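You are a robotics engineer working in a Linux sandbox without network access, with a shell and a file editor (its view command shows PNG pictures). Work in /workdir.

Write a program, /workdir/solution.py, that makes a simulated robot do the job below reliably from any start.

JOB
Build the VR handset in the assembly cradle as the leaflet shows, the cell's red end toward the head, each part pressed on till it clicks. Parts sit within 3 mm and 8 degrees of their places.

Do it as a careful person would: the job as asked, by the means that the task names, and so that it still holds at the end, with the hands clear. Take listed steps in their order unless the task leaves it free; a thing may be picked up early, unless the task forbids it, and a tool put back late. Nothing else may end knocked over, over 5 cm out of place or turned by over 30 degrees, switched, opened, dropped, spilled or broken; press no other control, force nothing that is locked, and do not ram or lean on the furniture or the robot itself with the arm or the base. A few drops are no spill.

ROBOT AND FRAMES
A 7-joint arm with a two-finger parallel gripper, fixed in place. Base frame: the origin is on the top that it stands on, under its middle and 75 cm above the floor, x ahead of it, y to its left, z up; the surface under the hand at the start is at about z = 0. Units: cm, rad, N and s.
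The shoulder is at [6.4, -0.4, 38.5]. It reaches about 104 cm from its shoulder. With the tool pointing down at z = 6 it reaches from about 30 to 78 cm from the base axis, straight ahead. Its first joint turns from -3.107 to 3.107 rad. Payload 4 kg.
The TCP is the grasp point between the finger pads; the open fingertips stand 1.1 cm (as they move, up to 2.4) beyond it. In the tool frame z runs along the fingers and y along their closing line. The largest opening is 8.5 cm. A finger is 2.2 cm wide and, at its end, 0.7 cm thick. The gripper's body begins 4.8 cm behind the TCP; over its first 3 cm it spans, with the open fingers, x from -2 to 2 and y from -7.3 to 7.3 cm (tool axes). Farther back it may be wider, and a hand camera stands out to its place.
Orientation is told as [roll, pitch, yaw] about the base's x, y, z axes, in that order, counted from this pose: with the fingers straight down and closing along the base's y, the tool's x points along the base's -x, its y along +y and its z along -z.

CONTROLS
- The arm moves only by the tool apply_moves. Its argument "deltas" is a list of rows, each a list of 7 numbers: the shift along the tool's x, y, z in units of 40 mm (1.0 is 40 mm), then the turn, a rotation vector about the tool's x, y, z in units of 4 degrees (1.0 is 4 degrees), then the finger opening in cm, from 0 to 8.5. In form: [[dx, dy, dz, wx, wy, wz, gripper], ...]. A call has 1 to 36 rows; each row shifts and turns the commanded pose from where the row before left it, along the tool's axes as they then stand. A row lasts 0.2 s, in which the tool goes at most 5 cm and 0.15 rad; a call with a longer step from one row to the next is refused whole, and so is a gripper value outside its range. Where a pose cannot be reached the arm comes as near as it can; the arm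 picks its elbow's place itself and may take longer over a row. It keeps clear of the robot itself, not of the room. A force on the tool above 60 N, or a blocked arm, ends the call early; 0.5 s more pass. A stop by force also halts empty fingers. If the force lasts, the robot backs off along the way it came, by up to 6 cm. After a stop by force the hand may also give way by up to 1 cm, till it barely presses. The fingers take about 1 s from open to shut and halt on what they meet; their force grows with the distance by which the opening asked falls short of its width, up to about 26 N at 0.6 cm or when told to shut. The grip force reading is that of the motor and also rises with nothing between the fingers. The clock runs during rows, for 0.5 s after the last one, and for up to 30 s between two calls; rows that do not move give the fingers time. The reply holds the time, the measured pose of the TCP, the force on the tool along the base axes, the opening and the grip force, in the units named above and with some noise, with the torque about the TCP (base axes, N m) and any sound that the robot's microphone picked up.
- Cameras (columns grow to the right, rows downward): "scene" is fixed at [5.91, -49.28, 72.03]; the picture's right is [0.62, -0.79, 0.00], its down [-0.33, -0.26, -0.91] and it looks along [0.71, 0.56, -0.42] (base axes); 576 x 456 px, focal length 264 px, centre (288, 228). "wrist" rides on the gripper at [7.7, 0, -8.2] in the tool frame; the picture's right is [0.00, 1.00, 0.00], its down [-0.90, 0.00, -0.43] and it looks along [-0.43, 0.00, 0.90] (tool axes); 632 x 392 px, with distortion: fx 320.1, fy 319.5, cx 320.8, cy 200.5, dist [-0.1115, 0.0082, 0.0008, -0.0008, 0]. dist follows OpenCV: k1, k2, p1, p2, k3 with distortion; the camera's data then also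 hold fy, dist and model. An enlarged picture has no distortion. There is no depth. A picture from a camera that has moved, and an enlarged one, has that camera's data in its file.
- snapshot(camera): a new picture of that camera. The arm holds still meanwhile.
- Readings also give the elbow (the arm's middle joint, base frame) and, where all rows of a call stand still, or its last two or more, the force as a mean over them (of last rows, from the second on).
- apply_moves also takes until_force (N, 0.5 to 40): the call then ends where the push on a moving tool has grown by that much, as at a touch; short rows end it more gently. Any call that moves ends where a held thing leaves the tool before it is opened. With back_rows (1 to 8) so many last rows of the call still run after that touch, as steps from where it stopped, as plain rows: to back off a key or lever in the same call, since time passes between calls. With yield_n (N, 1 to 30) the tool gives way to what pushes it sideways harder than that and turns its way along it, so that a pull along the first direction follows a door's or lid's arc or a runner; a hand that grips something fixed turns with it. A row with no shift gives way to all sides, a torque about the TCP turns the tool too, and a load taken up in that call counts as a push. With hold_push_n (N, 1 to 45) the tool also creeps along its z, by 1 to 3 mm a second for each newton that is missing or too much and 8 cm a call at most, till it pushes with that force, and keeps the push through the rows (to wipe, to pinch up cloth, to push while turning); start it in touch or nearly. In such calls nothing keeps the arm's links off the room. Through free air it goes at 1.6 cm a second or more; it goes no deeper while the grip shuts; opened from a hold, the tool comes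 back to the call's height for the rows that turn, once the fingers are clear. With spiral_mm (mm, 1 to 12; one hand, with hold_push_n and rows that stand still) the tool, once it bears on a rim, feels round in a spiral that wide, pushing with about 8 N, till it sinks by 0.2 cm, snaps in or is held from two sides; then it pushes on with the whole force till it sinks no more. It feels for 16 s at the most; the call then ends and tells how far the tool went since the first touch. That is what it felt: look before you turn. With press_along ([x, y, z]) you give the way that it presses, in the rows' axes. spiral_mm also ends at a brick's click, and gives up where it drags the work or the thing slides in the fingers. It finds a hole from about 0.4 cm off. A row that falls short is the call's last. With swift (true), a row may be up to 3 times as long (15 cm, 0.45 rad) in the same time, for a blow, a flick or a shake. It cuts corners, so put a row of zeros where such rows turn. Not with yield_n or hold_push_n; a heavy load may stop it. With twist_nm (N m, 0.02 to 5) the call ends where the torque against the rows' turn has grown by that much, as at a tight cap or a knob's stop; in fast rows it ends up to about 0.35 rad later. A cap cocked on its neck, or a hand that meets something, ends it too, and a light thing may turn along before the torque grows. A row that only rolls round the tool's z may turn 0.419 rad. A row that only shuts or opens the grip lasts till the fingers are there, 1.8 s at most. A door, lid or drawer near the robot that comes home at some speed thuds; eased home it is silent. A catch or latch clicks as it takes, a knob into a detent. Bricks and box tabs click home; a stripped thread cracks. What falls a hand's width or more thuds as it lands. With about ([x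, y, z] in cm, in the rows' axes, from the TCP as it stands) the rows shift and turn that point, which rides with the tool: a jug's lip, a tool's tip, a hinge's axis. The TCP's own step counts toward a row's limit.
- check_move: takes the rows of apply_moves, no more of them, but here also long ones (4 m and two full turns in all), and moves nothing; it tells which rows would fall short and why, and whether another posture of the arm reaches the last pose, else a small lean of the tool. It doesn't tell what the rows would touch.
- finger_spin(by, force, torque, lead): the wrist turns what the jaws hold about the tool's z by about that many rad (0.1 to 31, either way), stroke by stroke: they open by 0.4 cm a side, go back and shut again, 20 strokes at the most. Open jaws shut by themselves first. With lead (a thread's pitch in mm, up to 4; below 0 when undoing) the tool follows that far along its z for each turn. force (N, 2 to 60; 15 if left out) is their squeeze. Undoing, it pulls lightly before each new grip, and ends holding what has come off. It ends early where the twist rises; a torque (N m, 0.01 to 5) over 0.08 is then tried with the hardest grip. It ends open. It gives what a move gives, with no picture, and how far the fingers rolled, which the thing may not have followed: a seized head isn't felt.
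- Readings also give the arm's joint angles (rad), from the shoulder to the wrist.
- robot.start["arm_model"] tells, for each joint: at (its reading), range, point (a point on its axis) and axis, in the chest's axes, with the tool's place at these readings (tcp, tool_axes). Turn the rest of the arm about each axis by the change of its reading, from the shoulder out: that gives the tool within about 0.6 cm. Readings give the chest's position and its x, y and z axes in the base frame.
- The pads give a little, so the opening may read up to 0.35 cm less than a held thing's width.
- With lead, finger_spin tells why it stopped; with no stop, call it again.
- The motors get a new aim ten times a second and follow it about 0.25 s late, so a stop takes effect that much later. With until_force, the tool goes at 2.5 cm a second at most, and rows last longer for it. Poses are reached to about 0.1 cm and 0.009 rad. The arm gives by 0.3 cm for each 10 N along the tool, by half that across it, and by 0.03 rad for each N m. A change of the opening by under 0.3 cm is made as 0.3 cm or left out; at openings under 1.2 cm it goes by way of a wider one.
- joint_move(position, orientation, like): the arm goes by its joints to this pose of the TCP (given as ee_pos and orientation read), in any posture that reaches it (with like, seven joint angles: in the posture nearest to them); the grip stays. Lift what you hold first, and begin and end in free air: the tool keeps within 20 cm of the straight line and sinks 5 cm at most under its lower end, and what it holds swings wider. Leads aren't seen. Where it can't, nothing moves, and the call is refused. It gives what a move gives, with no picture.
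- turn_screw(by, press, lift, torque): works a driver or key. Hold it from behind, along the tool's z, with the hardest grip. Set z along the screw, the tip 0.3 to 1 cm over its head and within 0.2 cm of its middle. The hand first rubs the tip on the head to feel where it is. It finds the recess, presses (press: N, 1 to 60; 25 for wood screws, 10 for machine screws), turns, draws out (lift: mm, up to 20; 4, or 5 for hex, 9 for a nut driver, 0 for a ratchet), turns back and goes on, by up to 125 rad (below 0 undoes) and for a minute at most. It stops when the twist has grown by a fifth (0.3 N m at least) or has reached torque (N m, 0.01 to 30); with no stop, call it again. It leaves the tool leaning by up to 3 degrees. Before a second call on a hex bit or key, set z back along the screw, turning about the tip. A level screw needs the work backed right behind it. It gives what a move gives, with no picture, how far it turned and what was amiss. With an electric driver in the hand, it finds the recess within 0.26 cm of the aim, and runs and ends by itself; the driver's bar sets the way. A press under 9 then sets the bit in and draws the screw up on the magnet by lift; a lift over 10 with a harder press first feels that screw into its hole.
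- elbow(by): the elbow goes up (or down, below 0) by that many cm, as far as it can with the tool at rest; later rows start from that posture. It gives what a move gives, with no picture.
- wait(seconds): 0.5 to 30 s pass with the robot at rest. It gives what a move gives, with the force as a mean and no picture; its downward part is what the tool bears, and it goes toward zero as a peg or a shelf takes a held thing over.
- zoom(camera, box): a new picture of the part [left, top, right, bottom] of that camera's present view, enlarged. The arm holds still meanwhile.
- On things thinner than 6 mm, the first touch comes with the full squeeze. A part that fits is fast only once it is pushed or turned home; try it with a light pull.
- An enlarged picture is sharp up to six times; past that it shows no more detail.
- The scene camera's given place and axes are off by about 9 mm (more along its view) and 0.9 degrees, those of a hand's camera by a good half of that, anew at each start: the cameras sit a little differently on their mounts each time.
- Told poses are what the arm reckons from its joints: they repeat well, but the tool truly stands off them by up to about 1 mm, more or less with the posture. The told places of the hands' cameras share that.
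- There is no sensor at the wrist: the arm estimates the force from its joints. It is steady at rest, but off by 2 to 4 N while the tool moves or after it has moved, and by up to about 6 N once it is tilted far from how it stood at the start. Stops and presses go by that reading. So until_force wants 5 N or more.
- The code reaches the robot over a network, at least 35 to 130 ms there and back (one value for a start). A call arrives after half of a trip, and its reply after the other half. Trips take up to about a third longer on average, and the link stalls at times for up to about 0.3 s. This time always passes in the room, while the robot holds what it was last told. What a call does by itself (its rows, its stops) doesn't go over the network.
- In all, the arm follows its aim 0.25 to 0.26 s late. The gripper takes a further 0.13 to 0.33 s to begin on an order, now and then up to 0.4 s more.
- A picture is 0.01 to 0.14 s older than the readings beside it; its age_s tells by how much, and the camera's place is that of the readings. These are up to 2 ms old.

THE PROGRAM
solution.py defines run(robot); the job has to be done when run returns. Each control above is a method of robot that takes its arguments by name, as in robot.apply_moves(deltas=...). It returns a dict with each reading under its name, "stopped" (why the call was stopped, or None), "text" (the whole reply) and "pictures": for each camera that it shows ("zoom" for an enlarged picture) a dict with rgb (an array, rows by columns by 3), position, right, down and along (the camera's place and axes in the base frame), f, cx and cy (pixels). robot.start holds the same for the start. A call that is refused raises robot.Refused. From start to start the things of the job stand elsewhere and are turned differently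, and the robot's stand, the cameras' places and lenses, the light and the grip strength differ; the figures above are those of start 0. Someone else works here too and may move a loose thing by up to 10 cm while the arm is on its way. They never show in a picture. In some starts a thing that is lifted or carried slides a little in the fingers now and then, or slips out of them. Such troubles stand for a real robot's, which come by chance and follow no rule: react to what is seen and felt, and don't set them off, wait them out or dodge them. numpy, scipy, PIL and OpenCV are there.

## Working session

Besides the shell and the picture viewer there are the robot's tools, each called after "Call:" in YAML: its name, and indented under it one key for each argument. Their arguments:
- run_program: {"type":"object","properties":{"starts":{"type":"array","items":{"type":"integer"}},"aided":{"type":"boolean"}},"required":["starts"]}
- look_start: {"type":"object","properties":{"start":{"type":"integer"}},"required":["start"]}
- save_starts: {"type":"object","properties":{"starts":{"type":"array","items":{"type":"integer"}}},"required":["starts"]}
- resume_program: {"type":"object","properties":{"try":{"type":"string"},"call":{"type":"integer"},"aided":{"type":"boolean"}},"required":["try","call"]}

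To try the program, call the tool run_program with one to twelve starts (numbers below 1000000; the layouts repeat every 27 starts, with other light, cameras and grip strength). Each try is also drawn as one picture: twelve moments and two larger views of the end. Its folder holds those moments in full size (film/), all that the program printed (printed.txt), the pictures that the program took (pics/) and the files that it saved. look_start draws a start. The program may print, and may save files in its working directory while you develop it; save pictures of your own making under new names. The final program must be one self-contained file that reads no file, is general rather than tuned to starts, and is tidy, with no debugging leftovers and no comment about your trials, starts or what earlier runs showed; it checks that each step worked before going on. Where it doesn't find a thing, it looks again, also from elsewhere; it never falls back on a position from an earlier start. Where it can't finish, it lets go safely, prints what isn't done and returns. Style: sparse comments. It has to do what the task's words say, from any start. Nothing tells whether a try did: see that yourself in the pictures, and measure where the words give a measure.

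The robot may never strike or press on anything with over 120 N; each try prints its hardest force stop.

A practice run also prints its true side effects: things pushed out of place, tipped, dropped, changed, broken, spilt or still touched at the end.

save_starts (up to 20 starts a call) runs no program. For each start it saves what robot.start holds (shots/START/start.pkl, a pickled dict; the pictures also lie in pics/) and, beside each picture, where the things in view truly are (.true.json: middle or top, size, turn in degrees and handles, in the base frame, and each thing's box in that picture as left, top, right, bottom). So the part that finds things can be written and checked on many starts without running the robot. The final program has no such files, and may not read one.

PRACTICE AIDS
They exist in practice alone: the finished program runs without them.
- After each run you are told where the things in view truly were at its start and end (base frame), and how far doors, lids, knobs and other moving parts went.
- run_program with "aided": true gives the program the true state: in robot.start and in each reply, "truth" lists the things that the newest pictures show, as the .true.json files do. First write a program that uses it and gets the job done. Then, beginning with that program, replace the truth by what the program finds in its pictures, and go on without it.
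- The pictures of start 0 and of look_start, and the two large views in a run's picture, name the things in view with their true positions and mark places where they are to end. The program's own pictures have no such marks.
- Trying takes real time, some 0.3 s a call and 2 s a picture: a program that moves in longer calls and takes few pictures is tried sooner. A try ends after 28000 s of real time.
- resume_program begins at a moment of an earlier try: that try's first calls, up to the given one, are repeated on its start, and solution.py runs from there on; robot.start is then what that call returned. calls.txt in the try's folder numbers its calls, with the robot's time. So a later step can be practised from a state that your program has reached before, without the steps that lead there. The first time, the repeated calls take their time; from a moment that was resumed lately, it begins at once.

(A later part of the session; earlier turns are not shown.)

Call:
run_program:
  starts: [68,69,70,71,72,73,76,77,78,79,80,91]

```text
start 68: the program ran to its end; ended at 608 s after 328 calls; force stops 0; side effects: none; picture: runs/026_start68/film.png
truly, at the start (base frame, cm): lower shell middle [48.9, -46.3, 1.0], turned 155.0 degrees; circuit board middle [18.8, -21.2, 2.1], turned -117.0 degrees; stick module middle [37.1, -20.7, 1.2], turned 135.0 degrees; face plate middle [17.6, -18.2, 0.9], turned -11.0 degrees; battery cell middle [36.0, -12.2, 1.0], turned 158.0 degrees; battery cover middle [57.9, -33.9, 0.8], turned 126.0 degrees; leaflet middle [64.9, -18.0, 14.2], turned -51.0 degrees; parts rest middle [23.3, -7.1, 0.8], turned -45.0 degrees
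truly, at the end (base frame, cm): lower shell middle [44.9, -18.8, 1.6], turned -45.0 degrees; circuit board middle [41.6, -15.6, 2.5], turned -45.0 degrees; square key middle [43.1, -15.6, 3.4], turned -45.0 degrees; square key middle [41.7, -17.0, 3.4], turned -45.0 degrees; face plate middle [41.6, -15.6, 2.8], turned -45.0 degrees; thumb cap middle [40.9, -14.9, 4.6], turned 162.0 degrees; battery cover middle [47.0, -20.9, 2.7], turned -45.0 degrees; parts rest middle [23.3, -7.1, 0.8], turned -45.0 degrees; leaflet middle [64.9, -18.0, 14.2], turned -51.0 degrees
lower shell: stopped in row 19: the held thing left the tool; the commanded pose is now the measured one
lower shell: fitted
circuit board: the circuit board does not enter its seat
circuit board: the circuit board does not enter its seat
circuit board: fitted
stick module: the fingers met something on the way to the stick module
stick module: the fingers met something on the way to the stick module
stick module: fitted
first key: fitted
second key: fitted
face plate: the face plate is not where it was
face plate: fitted
thumb cap: the thumb cap is not where it was
thumb cap: the arm fell short of a pose
thumb cap: fitted
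cell: fitted
battery cover: fitted
The handset is built.
cpu 60

start 69: the program ran to its end; ended at 317 s after 198 calls; force stops 0; side effects: none; picture: runs/026_start69/film.png
truly, at the start (base frame, cm): lower shell middle [71.1, 0.9, 1.0], turned 88.0 degrees; circuit board middle [34.7, 16.1, 1.2], turned 145.0 degrees; stick module middle [26.2, 19.1, 1.2], turned -2.0 degrees; square key middle [27.3, 0.5, 1.0], turned 73.0 degrees; square key middle [37.4, 2.8, 1.0], turned 24.0 degrees; face plate middle [30.7, 25.6, 0.9], turned 124.0 degrees; thumb cap middle [55.6, 25.1, 0.8], turned -140.0 degrees; battery cell middle [43.3, 4.6, 0.7], turned -63.0 degrees; battery cover middle [71.6, 19.1, 0.8], turned 155.0 degrees; leaflet middle [62.0, 35.8, 14.2], turned 0.0 degrees; parts rest middle [21.5, 11.5, 0.8], turned 0.0 degrees; ballpoint pen middle [23.6, 64.1, 6.4], turned -180.0 degrees; pen pot middle [24.5, 65.0, 4.9], turned 180.0 degrees; ballpoint pen middle [23.7, 66.5, 6.4], turned 180.0 degrees
truly, at the end (base frame, cm): lower shell middle [45.1, 18.4, 1.6], turned 0.0 degrees; stick module middle [39.5, 18.4, 3.2], turned 0.0 degrees; square key middle [41.6, 19.4, 3.4], turned 90.0 degrees; square key middle [41.6, 17.4, 3.4], turned 90.0 degrees; face plate middle [40.5, 18.4, 2.8], turned 0.0 degrees; thumb cap middle [39.5, 18.4, 4.6], turned -50.0 degrees; battery cover middle [48.0, 18.4, 2.7], turned 0.0 degrees; leaflet middle [62.0, 35.8, 14.2], turned 0.0 degrees; parts rest middle [21.5, 11.5, 0.8], turned 0.0 degrees; blue binder middle [86.5, 18.5, 9.2], turned 0.0 degrees
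lower shell: fitted
circuit board: fitted
stick module: fitted
first key: fitted
second key: fitted
face plate: fitted
thumb cap: fitted
cell: fitted
battery cover: fitted
The handset is built.
cpu 29

start 70: the program ran to its end; ended at 281 s after 189 calls; force stops 0; side effects: none; picture: runs/026_start70/film.png
truly, at the start (base frame, cm): lower shell middle [67.2, 19.9, 1.0], turned -148.0 degrees; circuit board middle [33.3, 28.7, 1.1], turned 63.0 degrees; stick module middle [37.5, 38.2, 1.2], turned -27.0 degrees; square key middle [37.7, 20.1, 1.0], turned 16.0 degrees; square key middle [13.6, 30.3, 1.0], turned 63.0 degrees; face plate middle [33.6, 4.3, 0.9], turned 98.0 degrees; battery cell middle [44.7, 17.1, 0.7], turned -105.0 degrees; battery cover middle [67.4, 33.3, 0.8], turned -14.0 degrees; leaflet middle [62.3, 46.4, 14.2], turned 0.0 degrees; parts rest middle [21.5, 21.5, 0.8], turned 0.0 degrees
truly, at the end (base frame, cm): lower shell middle [45.2, 28.5, 1.6], turned 0.0 degrees; stick module middle [39.5, 28.5, 3.2], turned 0.0 degrees; square key middle [41.6, 29.5, 3.4], turned 0.0 degrees; square key middle [41.6, 27.5, 3.4], turned 90.0 degrees; face plate middle [40.5, 28.5, 2.8], turned 0.0 degrees; thumb cap middle [39.5, 28.5, 4.6], turned 97.0 degrees; battery cover middle [48.1, 28.5, 2.7], turned 0.0 degrees; leaflet middle [62.3, 46.4, 14.2], turned 0.0 degrees; parts rest middle [21.5, 21.5, 0.8], turned 0.0 degrees; blue binder middle [86.5, 28.5, 9.2], turned 0.0 degrees
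truly, parts that move: right black folder cover flap turns from 0 (shut) to 180 (open) degrees: -0 at the start, -0 to -0 on the way, -0 at the end
lower shell: fitted
circuit board: fitted
stick module: fitted
first key: fitted
second key: fitted
face plate: fitted
thumb cap: fitted
cell: fitted
battery cover: fitted
The handset is built.
cpu 28

start 71: the program ran to its end; ended at 402 s after 239 calls; force stops 0; side effects: none; picture: runs/026_start71/film.png
truly, at the start (base frame, cm): lower shell middle [67.9, 4.6, 1.0], turned 173.0 degrees; circuit board middle [27.4, 22.7, 0.7], turned -155.0 degrees; stick module middle [38.2, 16.6, 1.2], turned -24.0 degrees; square key middle [21.1, 35.4, 1.0], turned 119.0 degrees; face plate middle [53.2, 11.1, 0.9], turned -108.0 degrees; thumb cap middle [47.0, 16.4, 0.8], turned 179.0 degrees; battery cell middle [39.6, -2.9, 0.7], turned -42.0 degrees; battery cover middle [66.9, 15.9, 0.8], turned 28.0 degrees
truly, at the end (base frame, cm): lower shell middle [45.1, 23.5, 1.6], turned 0.0 degrees; stick module middle [39.5, 23.5, 3.2], turned -90.0 degrees; square key middle [41.6, 22.5, 3.4], turned -180.0 degrees; square key middle [41.6, 24.5, 3.4], turned -90.0 degrees; face plate middle [40.5, 23.5, 2.8], turned 0.0 degrees; thumb cap middle [39.5, 23.5, 4.6], turned 89.0 degrees; battery cover middle [48.1, 23.5, 2.7], turned 0.0 degrees; leaflet middle [57.4, 41.2, 14.2], turned -1.0 degrees; parts rest middle [21.5, 16.5, 0.8], turned 0.0 degrees; blue binder middle [86.5, 23.5, 9.2], turned 0.0 degrees
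lower shell: fitted
circuit board: stopped in row 22: the held thing left the tool; the commanded pose is now the measured one
circuit board: fitted
stick module: fitted
first key: fitted
second key: fitted
face plate: fitted
thumb cap: fitted
cell: fitted
battery cover: fitted
The handset is built.
cpu 36

start 72: the program ran to its end; ended at 373 s after 217 calls; force stops 0; side effects: none; picture: runs/026_start72/film.png
truly, at the start (base frame, cm): lower shell middle [43.5, -24.2, 1.0], turned -105.0 degrees; circuit board middle [41.5, 6.1, 1.0], turned 92.0 degrees; stick module middle [33.7, 5.3, 1.2], turned -158.0 degrees; square key middle [47.7, 13.1, 1.0], turned -7.0 degrees; face plate middle [28.5, -7.3, 0.9], turned -119.0 degrees; thumb cap middle [57.1, -31.4, 0.8], turned 178.0 degrees; battery cell middle [28.8, 15.8, 0.7], turned 14.0 degrees; battery cover middle [68.7, -28.9, 0.8], turned 57.0 degrees; leaflet middle [69.2, -3.2, 14.2], turned -44.0 degrees; blue binder middle [74.2, -33.9, 9.2], turned -45.0 degrees; green binder middle [77.4, -37.1, 9.2], turned -45.0 degrees; orange binder middle [80.5, -40.2, 9.2], turned -45.0 degrees
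truly, at the end (base frame, cm): lower shell middle [44.9, -4.7, 1.6], turned -45.0 degrees; stick module middle [40.9, -0.7, 3.2], turned 135.0 degrees; square key middle [41.7, -2.9, 3.4], turned -135.0 degrees; square key middle [43.1, -1.5, 3.4], turned -135.0 degrees; face plate middle [41.6, -1.4, 2.8], turned -45.0 degrees; thumb cap middle [40.9, -0.7, 4.6], turned 137.0 degrees; battery cover middle [47.0, -6.8, 2.7], turned -45.0 degrees; leaflet middle [69.2, -3.2, 14.2], turned -44.0 degrees; parts rest middle [23.3, 7.1, 0.8], turned -45.0 degrees; blue binder middle [74.2, -33.9, 9.2], turned -45.0 degrees
lower shell: fitted
circuit board: fitted
stick module: fitted
first key: fitted
second key: fitted
face plate: fitted
thumb cap: fitted
cell: fitted
battery cover: fitted
The handset is built.
cpu 32

start 73: the program ran to its end; ended at 321 s after 192 calls; force stops 0; side effects: none; picture: runs/026_start73/film.png
truly, at the start (base frame, cm): lower shell middle [55.9, 8.1, 1.0], turned -110.0 degrees; circuit board middle [23.4, 13.3, 0.7], turned -51.0 degrees; square key middle [-3.3, 33.3, 1.0], turned 93.0 degrees; face plate middle [35.6, 4.8, 0.9], turned 145.0 degrees; thumb cap middle [50.3, 29.8, 0.8], turned 6.0 degrees; battery cell middle [32.1, 15.2, 0.7], turned -117.0 degrees; battery cover middle [49.4, 19.9, 0.8], turned -177.0 degrees; blue binder middle [76.5, 23.5, 9.2], turned 0.0 degrees; green binder middle [80.9, 23.5, 9.2], turned 0.0 degrees; orange binder middle [85.3, 23.5, 9.2], turned 0.0 degrees; leaflet middle [50.9, 40.5, 14.2], turned 0.0 degrees
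truly, at the end (base frame, cm): lower shell middle [35.2, 23.5, 1.6], turned 0.0 degrees; circuit board middle [30.6, 23.5, 2.5], turned 0.0 degrees; square key middle [31.7, 24.5, 3.4], turned 0.0 degrees; square key middle [31.7, 22.5, 3.4], turned 0.0 degrees; face plate middle [30.6, 23.5, 2.8], turned 0.0 degrees; thumb cap middle [29.6, 23.5, 4.6], turned 94.0 degrees; battery cover middle [38.2, 23.5, 2.7], turned 0.0 degrees; leaflet middle [50.9, 40.5, 14.2], turned 0.0 degrees; parts rest middle [11.5, 16.5, 0.8], turned 0.0 degrees; blue binder middle [76.5, 23.5, 9.2], turned 0.0 degrees
truly, parts that move: right black folder cover flap turns from 0 (shut) to 180 (open) degrees: -0 at the start, -0 to -0 on the way, -0 at the end
lower shell: fitted
circuit board: fitted
stick module: fitted
first key: fitted
second key: fitted
face plate: fitted
thumb cap: fitted
cell: fitted
battery cover: fitted
The handset is built.
cpu 26

start 76: the program ran to its end; ended at 341 s after 219 calls; force stops 0; side effects: none; picture: runs/026_start76/film.png
truly, at the start (base frame, cm): lower shell middle [71.0, 0.2, 1.0], turned -127.0 degrees; circuit board middle [47.6, 19.6, 1.3], turned -53.0 degrees; square key middle [31.6, 14.6, 1.0], turned 12.0 degrees; square key middle [31.7, 26.6, 1.0], turned 174.0 degrees; face plate middle [56.2, 7.4, 0.9], turned -38.0 degrees; thumb cap middle [40.0, 8.1, 0.8], turned -41.0 degrees; battery cell middle [36.9, 6.0, 0.7], turned -179.0 degrees; battery cover middle [67.7, 15.0, 0.8], turned -107.0 degrees; leaflet middle [54.6, 36.4, 14.2], turned -5.0 degrees; ballpoint pen middle [23.6, 64.1, 6.4], turned -180.0 degrees; ballpoint pen middle [23.7, 66.5, 6.4], turned 180.0 degrees
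truly, at the end (base frame, cm): lower shell middle [45.1, 18.6, 1.6], turned 0.0 degrees; stick module middle [39.4, 18.6, 3.2], turned 0.0 degrees; square key middle [41.5, 19.6, 3.4], turned 0.0 degrees; square key middle [41.5, 17.6, 3.4], turned -180.0 degrees; face plate middle [40.4, 18.6, 2.8], turned 0.0 degrees; thumb cap middle [39.4, 18.6, 4.6], turned -84.0 degrees; battery cover middle [48.0, 18.6, 2.7], turned 0.0 degrees; leaflet middle [54.6, 36.4, 14.2], turned -5.0 degrees; parts rest middle [30.0, -1.5, 0.8], turned 1.0 degrees; blue binder middle [86.5, 18.5, 9.2], turned 0.0 degrees
lower shell: fitted
circuit board: fitted
stick module: fitted
first key: fitted
second key: fitted
face plate: the face plate is not where it was
face plate: stopped in row 10: the held thing left the tool; the commanded pose is now the measured one
face plate: fitted
thumb cap: fitted
cell: fitted
battery cover: fitted
The handset is built.
cpu 36

start 77: the program ran to its end; ended at 288 s after 201 calls; force stops 0; side effects: none; picture: runs/026_start77/film.png
truly, at the start (base frame, cm): lower shell middle [60.4, 3.8, 1.0], turned -13.0 degrees; circuit board middle [39.3, 27.6, 1.0], turned -2.0 degrees; stick module middle [36.7, 12.0, 1.2], turned -65.0 degrees; square key middle [51.4, 13.9, 1.0], turned 163.0 degrees; square key middle [48.8, 10.1, 1.0], turned 124.0 degrees; face plate middle [69.9, 19.8, 0.9], turned -178.0 degrees; battery cell middle [18.3, 25.6, 0.7], turned 41.0 degrees; battery cover middle [78.7, 23.5, 0.8], turned 87.0 degrees; leaflet middle [64.5, 41.1, 14.2], turned 2.0 degrees; ballpoint pen middle [28.6, 69.1, 6.4], turned -180.0 degrees; ballpoint pen middle [28.7, 71.5, 6.4], turned 180.0 degrees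; label printer plug middle [9.5, 56.5, 3.2], turned 180.0 degrees; pen pot middle [29.5, 70.0, 4.9], turned 180.0 degrees; parts rest middle [26.5, 16.5, 0.8], turned 0.0 degrees
truly, at the end (base frame, cm): lower shell middle [50.2, 23.5, 1.6], turned 0.0 degrees; stick module middle [44.6, 23.6, 3.2], turned -90.0 degrees; square key middle [46.7, 24.5, 3.4], turned 180.0 degrees; square key middle [46.7, 22.5, 3.4], turned 180.0 degrees; face plate middle [45.6, 23.6, 2.8], turned 0.0 degrees; thumb cap middle [44.6, 23.6, 4.6], turned 146.0 degrees; battery cover middle [53.2, 23.5, 2.7], turned 0.0 degrees; leaflet middle [64.5, 41.1, 14.2], turned 2.0 degrees; parts rest middle [26.5, 16.5, 0.8], turned 0.0 degrees; blue binder middle [91.5, 23.5, 9.2], turned 0.0 degrees
lower shell: fitted
circuit board: fitted
stick module: fitted
first key: fitted
second key: fitted
face plate: fitted
thumb cap: fitted
cell: fitted
battery cover: fitted
The handset is built.
cpu 27

start 78: the program ran to its end; ended at 414 s after 253 calls; force stops 0; side effects: none; picture: runs/026_start78/film.png
truly, at the start (base frame, cm): lower shell middle [63.2, 9.4, 1.0], turned 14.0 degrees; circuit board middle [55.3, 24.9, 1.8], turned 126.0 degrees; stick module middle [37.0, 38.5, 1.2], turned -44.0 degrees; square key middle [44.1, 9.5, 1.0], turned -28.0 degrees; square key middle [39.2, 24.1, 1.0], turned 175.0 degrees; face plate middle [46.6, 19.0, 0.9], turned 9.0 degrees; battery cell middle [25.7, 39.1, 0.7], turned 143.0 degrees; battery cover middle [66.6, 21.5, 0.8], turned 19.0 degrees; parts rest middle [26.5, 21.5, 0.8], turned 0.0 degrees; leaflet middle [64.1, 42.9, 14.2], turned -4.0 degrees
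truly, at the end (base frame, cm): lower shell middle [50.1, 28.5, 1.6], turned 0.0 degrees; stick module middle [44.4, 28.4, 3.2], turned -89.0 degrees; square key middle [46.5, 29.4, 3.4], turned 0.0 degrees; square key middle [46.5, 27.4, 3.4], turned -90.0 degrees; face plate middle [45.4, 28.4, 2.8], turned 0.0 degrees; thumb cap middle [44.4, 28.4, 4.6], turned 6.0 degrees; battery cover middle [53.0, 28.5, 2.7], turned 0.0 degrees; leaflet middle [64.1, 42.9, 14.2], turned -4.0 degrees; parts rest middle [26.5, 21.5, 0.8], turned 0.0 degrees; blue binder middle [91.5, 28.5, 9.2], turned 0.0 degrees
truly, parts that move: right black folder cover flap turns from 0 (shut) to 180 (open) degrees: -0 at the start, -0 to -0 on the way, -0 at the end
lower shell: fitted
circuit board: fitted
stick module: fitted
first key: fitted
second key: fitted
face plate: fitted
thumb cap: fitted
cell: the cell is not in its seat
cell: fitted
battery cover: fitted
The handset is built.
cpu 35

start 79: the program ran to its end; ended at 364 s after 185 calls; force stops 0; side effects: none; picture: runs/026_start79/film.png
truly, at the start (base frame, cm): lower shell middle [59.9, 26.6, 1.0], turned 104.0 degrees; circuit board middle [34.0, 17.5, 2.1], turned -95.0 degrees; stick module middle [41.8, 22.5, 1.2], turned 97.0 degrees; face plate middle [32.5, 17.1, 0.9], turned 159.0 degrees; thumb cap middle [52.1, 18.2, 0.8], turned -3.0 degrees; battery cell middle [30.0, 4.2, 0.7], turned 112.0 degrees; battery cover middle [47.1, 6.3, 0.8], turned 45.0 degrees
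truly, at the end (base frame, cm): lower shell middle [40.2, 28.5, 1.6], turned 0.0 degrees; circuit board middle [34.0, 17.5, 2.1], turned -95.0 degrees; stick module middle [41.8, 22.5, 1.2], turned 97.0 degrees; square key middle [16.6, 32.1, 1.0], turned 12.0 degrees; square key middle [35.5, 36.4, 1.0], turned 147.0 degrees; face plate middle [32.5, 17.1, 0.9], turned 159.0 degrees; thumb cap middle [52.1, 18.2, 0.8], turned -3.0 degrees; battery cell middle [30.0, 4.2, 0.7], turned 112.0 degrees; battery cover middle [47.1, 6.3, 0.8], turned 45.0 degrees
lower shell: fitted
circuit board: stopped in row 36: the arm was blocked (hand on something outside); the commanded pose is now the measured one
Stopped, as the circuit board is nowhere to be seen. Not fitted: circuit board, stick module, first key, second key, face plate, thumb cap, cell, battery cover.
cpu 39

start 80: the program ran to its end; ended at 1216 s after 427 calls; force stops 0; side effects: none; picture: runs/026_start80/film.png
truly, at the start (base frame, cm): lower shell middle [65.7, -3.6, 1.0], turned 133.0 degrees; circuit board middle [14.9, 27.5, 0.7], turned 84.0 degrees; stick module middle [32.7, 27.1, 1.2], turned -160.0 degrees; square key middle [36.1, 21.7, 1.0], turned 55.0 degrees; square key middle [47.3, 10.9, 1.0], turned 88.0 degrees; face plate middle [72.4, 17.1, 0.9], turned 34.0 degrees; thumb cap middle [25.9, 18.2, 0.8], turned 42.0 degrees; battery cell middle [43.0, 17.2, 1.3], turned -135.0 degrees; battery cover middle [81.2, -0.5, 0.8], turned -121.0 degrees; label printer plug middle [9.5, 51.5, 3.2], turned 180.0 degrees; ballpoint pen middle [28.6, 64.1, 6.4], turned -180.0 degrees; ballpoint pen middle [28.7, 66.5, 6.4], turned 180.0 degrees; pen pot middle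 [29.5, 65.0, 4.9], turned 180.0 degrees; label printer cord middle [10.9, 61.1, 1.6]; parts rest middle [26.5, 11.5, 0.8], turned 0.0 degrees; leaflet middle [62.0, 37.2, 14.2], turned 0.0 degrees
truly, at the end (base frame, cm): lower shell middle [49.3, 2.6, 1.0], turned 0.0 degrees; stick module middle [43.6, 2.6, 2.6], turned -91.0 degrees; square key middle [45.7, 1.6, 2.8], turned 90.0 degrees; square key middle [45.8, 3.6, 2.8], turned 90.0 degrees; face plate middle [44.6, 2.6, 2.2], turned 0.0 degrees; thumb cap middle [43.6, 2.6, 4.0], turned 43.0 degrees; battery cover middle [52.2, 2.6, 2.1], turned 0.0 degrees; parts rest middle [26.5, 11.5, 0.8], turned 0.0 degrees; leaflet middle [62.0, 37.2, 14.2], turned 0.0 degrees
truly, parts that move: right black folder cover flap turns from 0 (shut) to 180 (open) degrees: -0 at the start, -0 to -0 on the way, -0 at the end
lower shell: fitted
circuit board: fitted
stick module: fitted
first key: fitted
second key: the second key is not where it was
second key: fitted
face plate: fitted
thumb cap: fitted
cell: the cell is not in its seat
cell: fitted
battery cover: the arm fell short of a pose
battery cover: the shell has shifted in the cradle
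lower shell: the lower shell is not where it was
lower shell: the lower shell is not where it was
lower shell: the lower shell is not where it was
lower shell: the lower shell is not where it was
lower shell: the lower shell is not where it was
lower shell: the lower shell is not where it was
lower shell: the lower shell is not where it was
lower shell: the lower shell is not where it was
lower shell: the lower shell is not where it was
lower shell: the lower shell is not where it was
lower shell: the lower shell is not where it was
lower shell: the lower shell is not where it was
lower shell: the lower shell is not where it was
lower shell: the lower shell is not where it was
lower shell: the lower shell is not where it was
lower shell: the lower shell is not where it was
lower shell: the lower shell is not where it was
lower shell: the lower shell is not where it was
Stopped, as the lower shell would not go in. Not fitted: lower shell, battery cover.
cpu 656

start 91: the program ran to its end; ended at 396 s after 229 calls; force stops 0; side effects: none; picture: runs/026_start91/film.png
truly, at the start (base frame, cm): lower shell middle [18.3, -21.7, 1.0], turned -104.0 degrees; circuit board middle [54.7, -22.4, 1.0], turned 58.0 degrees; stick module middle [46.4, -34.5, 1.2], turned 51.0 degrees; square key middle [48.6, -5.9, 1.0], turned -99.0 degrees; square key middle [83.6, -19.8, 1.0], turned 122.0 degrees; face plate middle [54.1, -14.5, 0.9], turned -95.0 degrees; battery cell middle [63.8, -30.7, 0.7], turned 131.0 degrees; battery cover middle [42.8, -19.2, 0.8], turned -119.0 degrees; leaflet middle [34.2, -43.7, 14.2], turned 179.0 degrees; blue binder middle [3.5, -28.5, 9.2], turned 180.0 degrees; green binder middle [-0.9, -28.5, 9.2],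 turned 180.0 degrees; orange binder middle [-5.3, -28.5, 9.2], turned 180.0 degrees
truly, at the end (base frame, cm): lower shell middle [44.8, -28.6, 1.6], turned -180.0 degrees; circuit board middle [49.4, -28.6, 2.5], turned -180.0 degrees; square key middle [48.3, -27.6, 3.4], turned -180.0 degrees; square key middle [48.3, -29.6, 3.4], turned -90.0 degrees; face plate middle [49.4, -28.6, 2.8], turned -180.0 degrees; thumb cap middle [50.4, -28.6, 4.6], turned 138.0 degrees; battery cover middle [41.9, -28.6, 2.7], turned -180.0 degrees; leaflet middle [34.2, -43.7, 14.2], turned 179.0 degrees; parts rest middle [68.5, -21.5, 0.8], turned 180.0 degrees; blue binder middle [3.5, -28.5, 9.2], turned 180.0 degrees
lower shell: fitted
circuit board: fitted
stick module: fitted
first key: fitted
second key: fitted
face plate: fitted
thumb cap: fitted
cell: fitted
battery cover: fitted
The handset is built.
cpu 32
```

```bash
cd /workdir && ls && wc -l src/*.py dev/*.py && ls runs | tail -5 && ls runs/026*
```

```text
__pycache__
dev
pics
runs
shots
solution.py
src
start0
view
   199 src/a_geom.py
   112 src/b_models.py
   139 src/c_view.py
   223 src/d_arm.py
   169 src/e_search.py
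   230 src/f_desk.py
   240 src/g_plan.py
   393 src/h_job.py
    96 dev/base.py
    23 dev/cal0.py
    10 dev/data.py
    30 dev/dbg.py
    25 dev/ds.py
    33 dev/fit2.py
    53 dev/fitm.py
    17 dev/lib.py
    15 dev/mont.py
    18 dev/obst.py
    26 dev/obst2.py
    25 dev/obst3.py
    16 dev/ortho.py
    81 dev/pm.py
     4 dev/sub.py
    12 dev/t1.py
    12 dev/t10.py
    15 dev/t11.py
     9 dev/t12.py
    19 dev/t13.py
    18 dev/t14.py
    11 dev/t15.py
    13 dev/t2.py
     7 dev/t3.py
     4 dev/t4.py
    31 dev/t5.py
    17 dev/t6.py
    22 dev/t7.py
    31 dev/t8.py
    15 dev/t9.py
    56 dev/x1.py
    61 dev/x2.py
    39 dev/x3.py
    16 dev/x4.py
    37 dev/x_common.py
    61 dev/z_debug.py
    13 dev/z_offset.py
  2696 total
026_start77
026_start78
026_start79
026_start80
026_start91
runs/026_start68:
calls.txt
dbg.pkl
film
film.png
pics
printed.txt
solution.py
trace.txt

runs/026_start69:
calls.txt
dbg.pkl
film
film.png
pics
printed.txt
solution.py
trace.txt

runs/026_start70:
calls.txt
dbg.pkl
film
film.png
pics
printed.txt
solution.py
trace.txt

runs/026_start71:
calls.txt
dbg.pkl
film
film.png
pics
printed.txt
solution.py
trace.txt

runs/026_start72:
calls.txt
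dbg.pkl
film
film.png
pics
printed.txt
solution.py
trace.txt

runs/026_start73:
calls.txt
dbg.pkl
film
film.png
pics
printed.txt
solution.py
trace.txt

runs/026_start76:
calls.txt
dbg.pkl
film
film.png
pics
printed.txt
solution.py
trace.txt

runs/026_start77:
calls.txt
dbg.pkl
film
film.png
pics
printed.txt
solution.py
trace.txt

runs/026_start78:
calls.txt
dbg.pkl
film
film.png
pics
printed.txt
solution.py
trace.txt

runs/026_start79:
calls.txt
dbg.pkl
film
film.png
pics
printed.txt
solution.py
trace.txt

runs/026_start80:
calls.txt
dbg.pkl
film
film.png
pics
printed.txt
solution.py
trace.txt

runs/026_start91:
calls.txt
dbg.pkl
film
film.png
pics
printed.txt
solution.py
trace.txt
```

```bash
cd /workdir && cat src/h_job.py
```

```text
# ---------------------------------------------------------------- the job

class Defeat(Exception):
    """The job can't be finished."""


class Builder:
    def __init__(self, robot):
        self.arm = Arm(robot)
        self.camera = Camera(self.arm)
        self.desk = Desk()
        self.planner = Planner(self.arm, self.desk)
        self.load = None

    def build(self):
        self.survey()
        moves = collections.Counter()
        while part := next((part for part in self.desk.parts if not part.fitted), None):
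            moves[part] += 1
            if moves[part] > 20:
                raise Defeat(f"the {part.name} would not go in")
            try:
                self.untangle()
                self.advance(part)
            except Setback as setback:
                print(f"{part.name}: {setback}")
                self.let_go()

    def advance(self, part):
        """Makes one move toward having the part fitted, which may be to clear another out of its way."""
        if not part.sure:
            self.find(part)
        seat = self.desk.seat_under(part)
        if seat is not None and part.presses < 2:
            self.arm.clicked = part.sure = False
            return self.finish(part, seat)
        chosen = (self.planner.burdens(part) or [part])[0]
        for _ in range(3):
            if not chosen.sure and not self.inspect(chosen, chosen.middle):
                return
            move = self.planner.move(chosen, fit=chosen is part)
            if not move:
                break
            if not move.blockers:
                self.pick(move)
                return self.fit(move) if move.fits else self.park(move)
            chosen = min(move.blockers, key=self.desk.parts.index)
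        chosen.sure = False
        self.desk.caution = max(0.6 * self.desk.caution, 0.2)
        raise Setback(f"no way to take the {chosen.name}")

    def travel(self, goal, opening=None):
        """Goes there by a free way, with the load or else setting the fingers to the opening."""
        if self.load:
            route = self.planner.route(goal, self.arm.width, self.load.part, self.load.grasp.held)
        else:
            route = self.planner.route(goal, max(opening, self.arm.width))
        try:
            if not route:
                raise Setback("no free way")
            self.arm.grip = 0 if self.load else min(opening, OPEN)
            self.arm.go(*route)
        except Setback:
            self.planner.failed.append(goal)
            raise
        self.arm.raise_elbow()

    def untangle(self):
        """Rights a wrist that has come out back to front, where it would soon meet a joint's limit."""
        arm = self.arm
        if abs(arm.joints[4]) > 1.9:
            for bearing in arm.polar(arm.aim)[1] - np.arange(6) * 0.3:
                station = arm.straight_wrist(bearing)
                if min(self.desk.room(hand_model(OPEN), station).values()) > 2:
                    self.travel(station, arm.grip)
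                    return arm.unwind()

    # ------------------------------------------------------------ looking

    def find_cradle(self):
        model = self.desk.cradle.model
        for spin, bearing in itertools.product((0, 1.5, -1.5), (0.26, -0.6, 1.1)):
            self.arm.go(self.arm.cartesian((46, bearing, 44, spin, 0, -0.25 * (not spin))))
            ahead = flat(*self.arm.axis, 0, bearing) @ flat(42)
            view = self.camera.shoot()
            self.camera.desk = np.full(3, np.percentile(view.rgb, 65))
            for _, T in Ground(view, ahead, (26, 40)).search(model, [np.eye(4)], [2 * pi], 1):
                view = self.camera.shoot(apply(T, 1.3 * model.corners))
                for score, T in Ground(view, T, (14, 8)).search(model, [np.eye(4)], [2 * pi], 1):
                    rating, T = settle(view, model, T)
                    if score > 0.2 and rating > 0.3:
                        self.camera.desk = desk_colour(view, T)
                        return flat(*T[:2, 3], 0, heading(T)), view
        raise Defeat("the cradle is nowhere to be seen")

    def survey(self):
        """Looks over the desk from above all that stands on it, then at the cradle from nearby."""
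        arm, camera, desk = self.arm, self.camera, self.desk
        arm.go(raised(arm.aim, 45 - arm.tool[2, 3]))
        cradle, first = self.find_cradle()
        patches, wide, of_cradle = [], [], [first]
        for x, y in ((-27, 8), (-27, -14), (0, -14), (25, -14), (25, 8), (0, 8)):
            station = cradle @ down(x, y - 10, 42, pi / 2)
            station[0, 3] = max(station[0, 3], arm.axis[0] + 12)
            reach, bearing, z, spin, *_ = arm.polar(station)
            arm.go(arm.cartesian((np.clip(reach, 32, 58), bearing, z, np.clip(spin, -2.3, 2.3), 0, 0)))
            patches.append((camera.shoot(apply(cradle, rect(x - 19, x + 19, y - 14, y + 14, 0))), cradle @ flat(x, y)))
            if y > 0:
                wide.append(camera.shoot())
        desk.cradle.pose = cradle
        for x, y, z, yaw in ((0, -3, 16, 0.5 * pi), (3, -2, 15, 0.85 * pi), (-3, -3, 10, 0.25 * pi)):
            station = arm.polar(cradle @ down(x, y, z, yaw))
            station[3] = np.clip(station[3], -2.3, 2.3)
            arm.go(arm.cartesian(station))
            of_cradle.append(camera.shoot(apply(cradle, 1.1 * desk.cradle.model.corners)))
        desk.cradle.pose = camera.calibrate([*of_cradle, *wide, patches[-1][0]], desk.cradle.model, cradle)
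        desk.map_fixtures(wide)
        desk.map_parts([Ground(view, frame, (21, 16), desk.screens()) for view, frame in patches])
        for part in desk.parts:
            if part.pose is not None and not part.sure:
                try:
                    self.inspect(part, part.middle)
                except Setback:
                    self.let_go()

    def look(self, point, radius, earlier=()):
        """A picture of the desk round a point."""
        opening = max(self.arm.grip, 3)
        for tool in itertools.islice(self.planner.vantages(point, radius, [view.eye for view in earlier]), 5):
            try:
                self.travel(tool, opening)
                return self.camera.shoot(circle(radius, 0) + point)
            except Setback:
                if self.arm.stopped:
                    raise
        return None

    def inspect(self, part, point):
        """Looks closely whether the part lies there, and from a second side unless it plainly stands on the desk."""
        desk, model = self.desk, part.model
        view = self.look(point, model.radius + 2)
        part.pose, part.sure, part.leans = None, False, False
        if not view:
            return False
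        rating, T = desk.recognise(view, part, point, part.stances[:1])
        if rating < 0.72 or not desk.lies_free(part, T):
            levels = np.arange(0, desk.height_at(point, model.radius) + 0.8, 0.7)
            fits = [desk.recognise(view, part, point, [raised(stance, z)]) for stance in part.stances for z in levels]
            fits = sorted((fit for fit in fits if fit[0] > 0.15), key=lambda fit: -fit[0])[:8]
            if not fits:
                return False
            second = self.look(apply(fits[0][1], model.centre), model.radius + 2, [view])
            rating, T = desk.triangulate([view, second] if second else [view], part, [T for _, T in fits])
            part.leans = True
        if rating > part.proof and not desk.is_twin(part, T):
            part.pose, part.sure = part.tidy(T), True
        return part.sure

    def find(self, part):
        """Looks where the part was last, round there, and then all over the desk from two sides."""
        desk = self.desk
        last = desk.cradle.middle if part.pose is None else np.r_[part.middle[:2], 1]
        spots = apply(desk.cradle.pose, [(x, y, 1) for x in range(-40, 41, 20) for y in (-22, -4, 14)])
        spots = [last, *sorted(spots, key=lambda spot: norm(spot - last))]
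        seen = [[] for _ in spots]
        for sweep in range(2):
            tried = []
            for spot, earlier in zip(spots, seen):
                view = self.look(spot, 14, earlier)
                if not view:
                    continue
                earlier.append(view)
                ground = Ground(view, flat(*spot, heading(view.tool)), (16, 22), desk.screens())
                for rating, T in desk.sightings([ground], part, part.stances)[:2 + sweep]:
                    point = apply(T, part.model.centre)
                    if rating > (0.24, 0.12)[sweep] and all(norm(point - other) > 1.5 for other in tried):
                        tried.append(point)
                        if self.inspect(part, point):
                            return
        raise Defeat(f"the {part.name} is nowhere to be seen")

    # ------------------------------------------------------------ handling

    def aim_grasp(self, move):
        """Corrects the grasp by a last look at the part, unless something tall stands between."""
        part, others = move.part, self.desk.screens()
        view = self.camera.shoot(apply(part.pose, 1.3 * part.model.corners))
        if view.blocked(apply(part.pose, part.model.wires[::7]), others).mean() > 0.6:
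            return
        spread = (0.3, 0.3, 0.02, 0.015, 0.015, 0.1) if part.leans else LYING
        rating, T = best_fit([view], part.model, nudged(part.pose, 0.25), part.stiffen(spread), others=others)
        if rating < part.proof - 0.08:
            part.sure = False
            raise Setback(f"the {part.name} is not where it was")
        move.grasp.tool, part.pose = T @ inv(part.pose) @ move.grasp.tool, T
        if min(self.desk.room(hand_model(round(move.opening, 1)), move.grasp.tool, [part]).values()) < -0.1:
            raise Setback(f"too little room beside the {part.name}")

    def pick(self, move):
        arm, part, grasp = self.arm, move.part, move.grasp
        self.travel(backed(grasp.tool), move.opening)
        self.aim_grasp(move)
        part.sure = False
        self.planner.failed.append(grasp.tool)
        arm.go(backed(grasp.tool))
        if arm.feel(grasp.tool, 7, 0.4) > 0.25:
            arm.go(backed(grasp.tool))
            raise Setback(f"the fingers met something on the way to the {part.name}")
        miss = twist(inv(arm.tool) @ grasp.tool)
        arm.set_grip(0)
        if not -0.45 < arm.width - grasp.width < 0.25:
            arm.set_grip(move.opening)
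            arm.go(backed(grasp.tool))
            raise Setback(f"the fingers did not close on the {part.name} as they should")
        self.planner.failed.pop()
        grasp.held = flat(miss[0], 0, miss[2]) @ grasp.held
        self.load, part.presses = move, 0
        arm.go(backed(grasp.tool), step=1.2)

    def in_hand(self, view):
        """Works out anew how the load sits between the fingers. Tells whether that was plain to see."""
        arm, part, grasp = self.arm, self.load.part, self.load.grasp
        if arm.width < 0.3:
            raise Setback(f"the {part.name} slipped out")
        rating, held = max((held_fit(view, model, grasp.held, arm.width) for model in part.squeezed(grasp.held, arm.width)),
                           key=lambda fit: fit[0])
        if rating > 0.45:
            grasp.held = held
        return rating > 0.45

    def lower(self, target):
        """Sets the load down at this pose and draws the fingers away."""
        arm, part = self.arm, self.load.part
        tool = target @ inv(self.load.grasp.held)
        tool = raised(tool, max(0.12 - lowest(hand_model(round(arm.width, 1)), tool), -0.1))
        arm.go(raised(tool, 2), step=1.5)
        arm.feel(tool)
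        part.pose, self.load = arm.tool @ self.load.grasp.held, None
        arm.set_grip(arm.width + 1.2)
        arm.go(backed(arm.aim), step=1.2)

    def park(self, move):
        part = move.part
        self.travel(raised(move.target @ inv(move.grasp.held), HOVER))
        self.in_hand(self.camera.shoot(apply(self.arm.tool @ move.grasp.held, 1.4 * part.model.corners)))
        if tilt(move.target @ inv(move.grasp.held) @ FLIP) > 1.15:
            raise Setback(f"the {part.name} turned in the fingers")
        self.lower(move.target)
        view = self.camera.shoot(circle(part.model.radius + 1.5, 0) + part.middle)
        rating, T = best_fit([view], part.model, nudged(move.target, 0.3), part.stiffen(LYING))
        if rating > part.proof + 0.1:
            part.pose, part.sure, part.leans = part.tidy(T), True, False

    def check_shell(self, view, others=()):
        """Makes sure that the shell still lies in the cradle. Returns by how much it seems to be off."""
        shell = self.desk.shell
        nominal = self.desk.cradle.pose @ shell.seat
        spread = (0.1, 0.1, 0.005, 0.001, 0.001, 0.005)
        fits = [refine([view], shell.model, T, spread, (0.2, 0.12, 0.08, 0.06), others) for T in nudged(nominal, 0.12)]
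        seen, support = max(fits, key=lambda fit: fit[1])
        if support < 0.45:
            shell.fitted = shell.sure = False
            raise Setback("the shell has shifted in the cradle")
        return seen @ inv(nominal)

    def align(self, move):
        """Sees the load and its seat in one picture. Returns the seat's pose."""
        arm, part = self.arm, move.part
        around = circle(max(part.model.radius, 3.2), 0) + move.target[:3, 3]
        view = self.camera.shoot(np.vstack([apply(arm.tool @ move.grasp.held, 1.2 * part.model.corners), around]))
        if not self.in_hand(view):
            raise Setback(f"the {part.name} sits askew in the fingers")
        if part is self.desk.shell:
            return move.target
        return self.check_shell(view, [(part.model, arm.tool @ move.grasp.held, 0.05)]) @ move.target

    def fit(self, move):
        arm, part, grasp = self.arm, move.part, move.grasp
        self.travel(raised(move.target @ inv(grasp.held), HOVER))
        arm.clicked = False
        for _ in range(3):
            seat = self.align(move)
            tool = raised(seat, part.drop) @ inv(grasp.held)
            room = self.desk.room(hand_model(round(grasp.width + 0.7, 1)), tool, [part])
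            if tilt(tool @ FLIP) > 0.36 or min(room.values()) < -0.2:
                raise Setback(f"the {part.name} slid too far in the fingers")
            arm.go(raised(tool, HOVER - 0.4))
            if self.insert(part, tool):
                break
            arm.go(raised(arm.aim, 1.5), raised(tool, HOVER), step=1)
        else:
            raise Setback(f"the {part.name} does not enter its seat")
        part.pose, self.load = seat, None
        arm.set_grip(grasp.width + 0.7)
        arm.go(backed(arm.aim), step=1)
        self.finish(part, seat)

    def insert(self, part, tool):
        """Lowers the load into its seat and presses it, feeling round for the way in if need be."""
        arm = self.arm
        if part.drop:
            return arm.feel(tool) < 0.3
        if arm.feel(raised(tool, -0.3)) < 0.3 + ENTRY:
            self.press(part.click, 8)
            if arm.clicked or not part.click:
                return True
        if -0.2 < arm.tool[2, 3] - tool[2, 3] < 1.6:
            arm.spiral(8)
        if arm.tool[2, 3] > tool[2, 3] + ENTRY and not arm.clicked:
            return False
        self.press(part.click, 14)
        return True

    def press(self, click, extra):
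        """Pushes on in small steps until the part clicks, gives way without a click or takes the extra force."""
        arm = self.arm
        start = arm.aim
        for depth in np.arange(0.6 * click / STIFFNESS, (click + extra) / STIFFNESS, 0.15) if click else ():
            if arm.clicked or arm.tool[2, 3] < start[2, 3] - 0.55 or not arm.send([raised(start, -depth)] * 2):
                break
        arm.send([raised(arm.aim, arm.tool[2, 3] - arm.aim[2, 3])] * 2)

    def press_from_above(self, part, seat):
        """Presses a part that lies in its seat home with the fingertips."""
        arm = self.arm
        part.presses += 1
        tool, opening = self.planner.pressing(part, seat)
        self.travel(raised(tool, 2.2), arm.grip)
        arm.set_grip(opening)
        if arm.feel(raised(tool, -0.3)) < 0.5 + ENTRY + part.drop:
            self.press(part.click, 14 + 5 * part.presses)
        arm.go(raised(tool, 2.2), step=1)
        arm.set_grip(max(opening, 3))

    def lies_in(self, part, seat):
        """Whether a picture from where the hand is shows the part in its seat."""
        view = self.camera.shoot(apply(seat, 1.5 * part.model.corners))
        base = self.desk.cradle if part is self.desk.shell else self.desk.shell
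        spread = part.stiffen((0.2, 0.2, 0.02, 0.02, 0.02, 0.05))
        starts = [raised(seat, z) for z in (0, 0.2, 0.4)]
        rating, part.pose = best_fit([view], part.model, starts, spread, others=[(base.model, base.pose, 0.02)])
        return rating > 0.35 and self.desk.seat_under(part) is not None

    def finish(self, part, seat):
        """Sees to it that a part that has been put into its seat is home."""
        if not self.arm.clicked:
            if not self.lies_in(part, seat):
                part.presses += 1
                raise Setback(f"the {part.name} is not in its seat")
            if part.click:
                self.press_from_above(part, seat)
                if not self.arm.clicked:
                    raise Setback(f"the {part.name} did not click")
        self.desk.join(part, seat)
        self.desk.caution = 1.0
        print(f"{part.name}: fitted")
        if part is self.desk.parts[-1] and (view := self.look(self.desk.cradle.middle, 9)):
            self.check_shell(view)

    def let_go(self):
        """Frees the hand after a setback: what it still holds is set down where there is room."""
        arm = self.arm
        if self.load:
            part, grasp = self.load.part, self.load.grasp
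            arm.set_grip(0)
            part.pose, part.sure = grounded(part.model, arm.tool @ grasp.held), False
            try:
                if arm.width > 0.3:
                    target = self.planner.parking(part, grasp.held, arm.width, self.planner.free_spots(part))[1]
                    if target is not None:
                        self.travel(raised(target @ inv(grasp.held), HOVER))
                    self.lower(part.pose if target is None else target)
            except Setback:
                if self.load:
                    arm.feel(raised(arm.aim, -lowest(part.model, arm.tool @ grasp.held)))
                    part.pose = grounded(part.model, arm.tool @ grasp.held)
                    arm.set_grip(arm.width + 1)
            self.load = None
        if min(self.desk.room(hand_model(round(arm.width, 1)), arm.aim).values()) < 0.3:
            arm.send(arm.way(arm.aim, backed(arm.aim), 1.2))


def run(robot):
    builder = Builder(robot)
    try:
        builder.build()
        print("The handset is built.")
    except (Defeat, Setback, robot.Refused) as reason:
        builder.let_go()
        left = ", ".join(part.name for part in builder.desk.parts if not part.fitted)
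        print(f"Stopped, as {reason}. Not fitted: {left}.")
```

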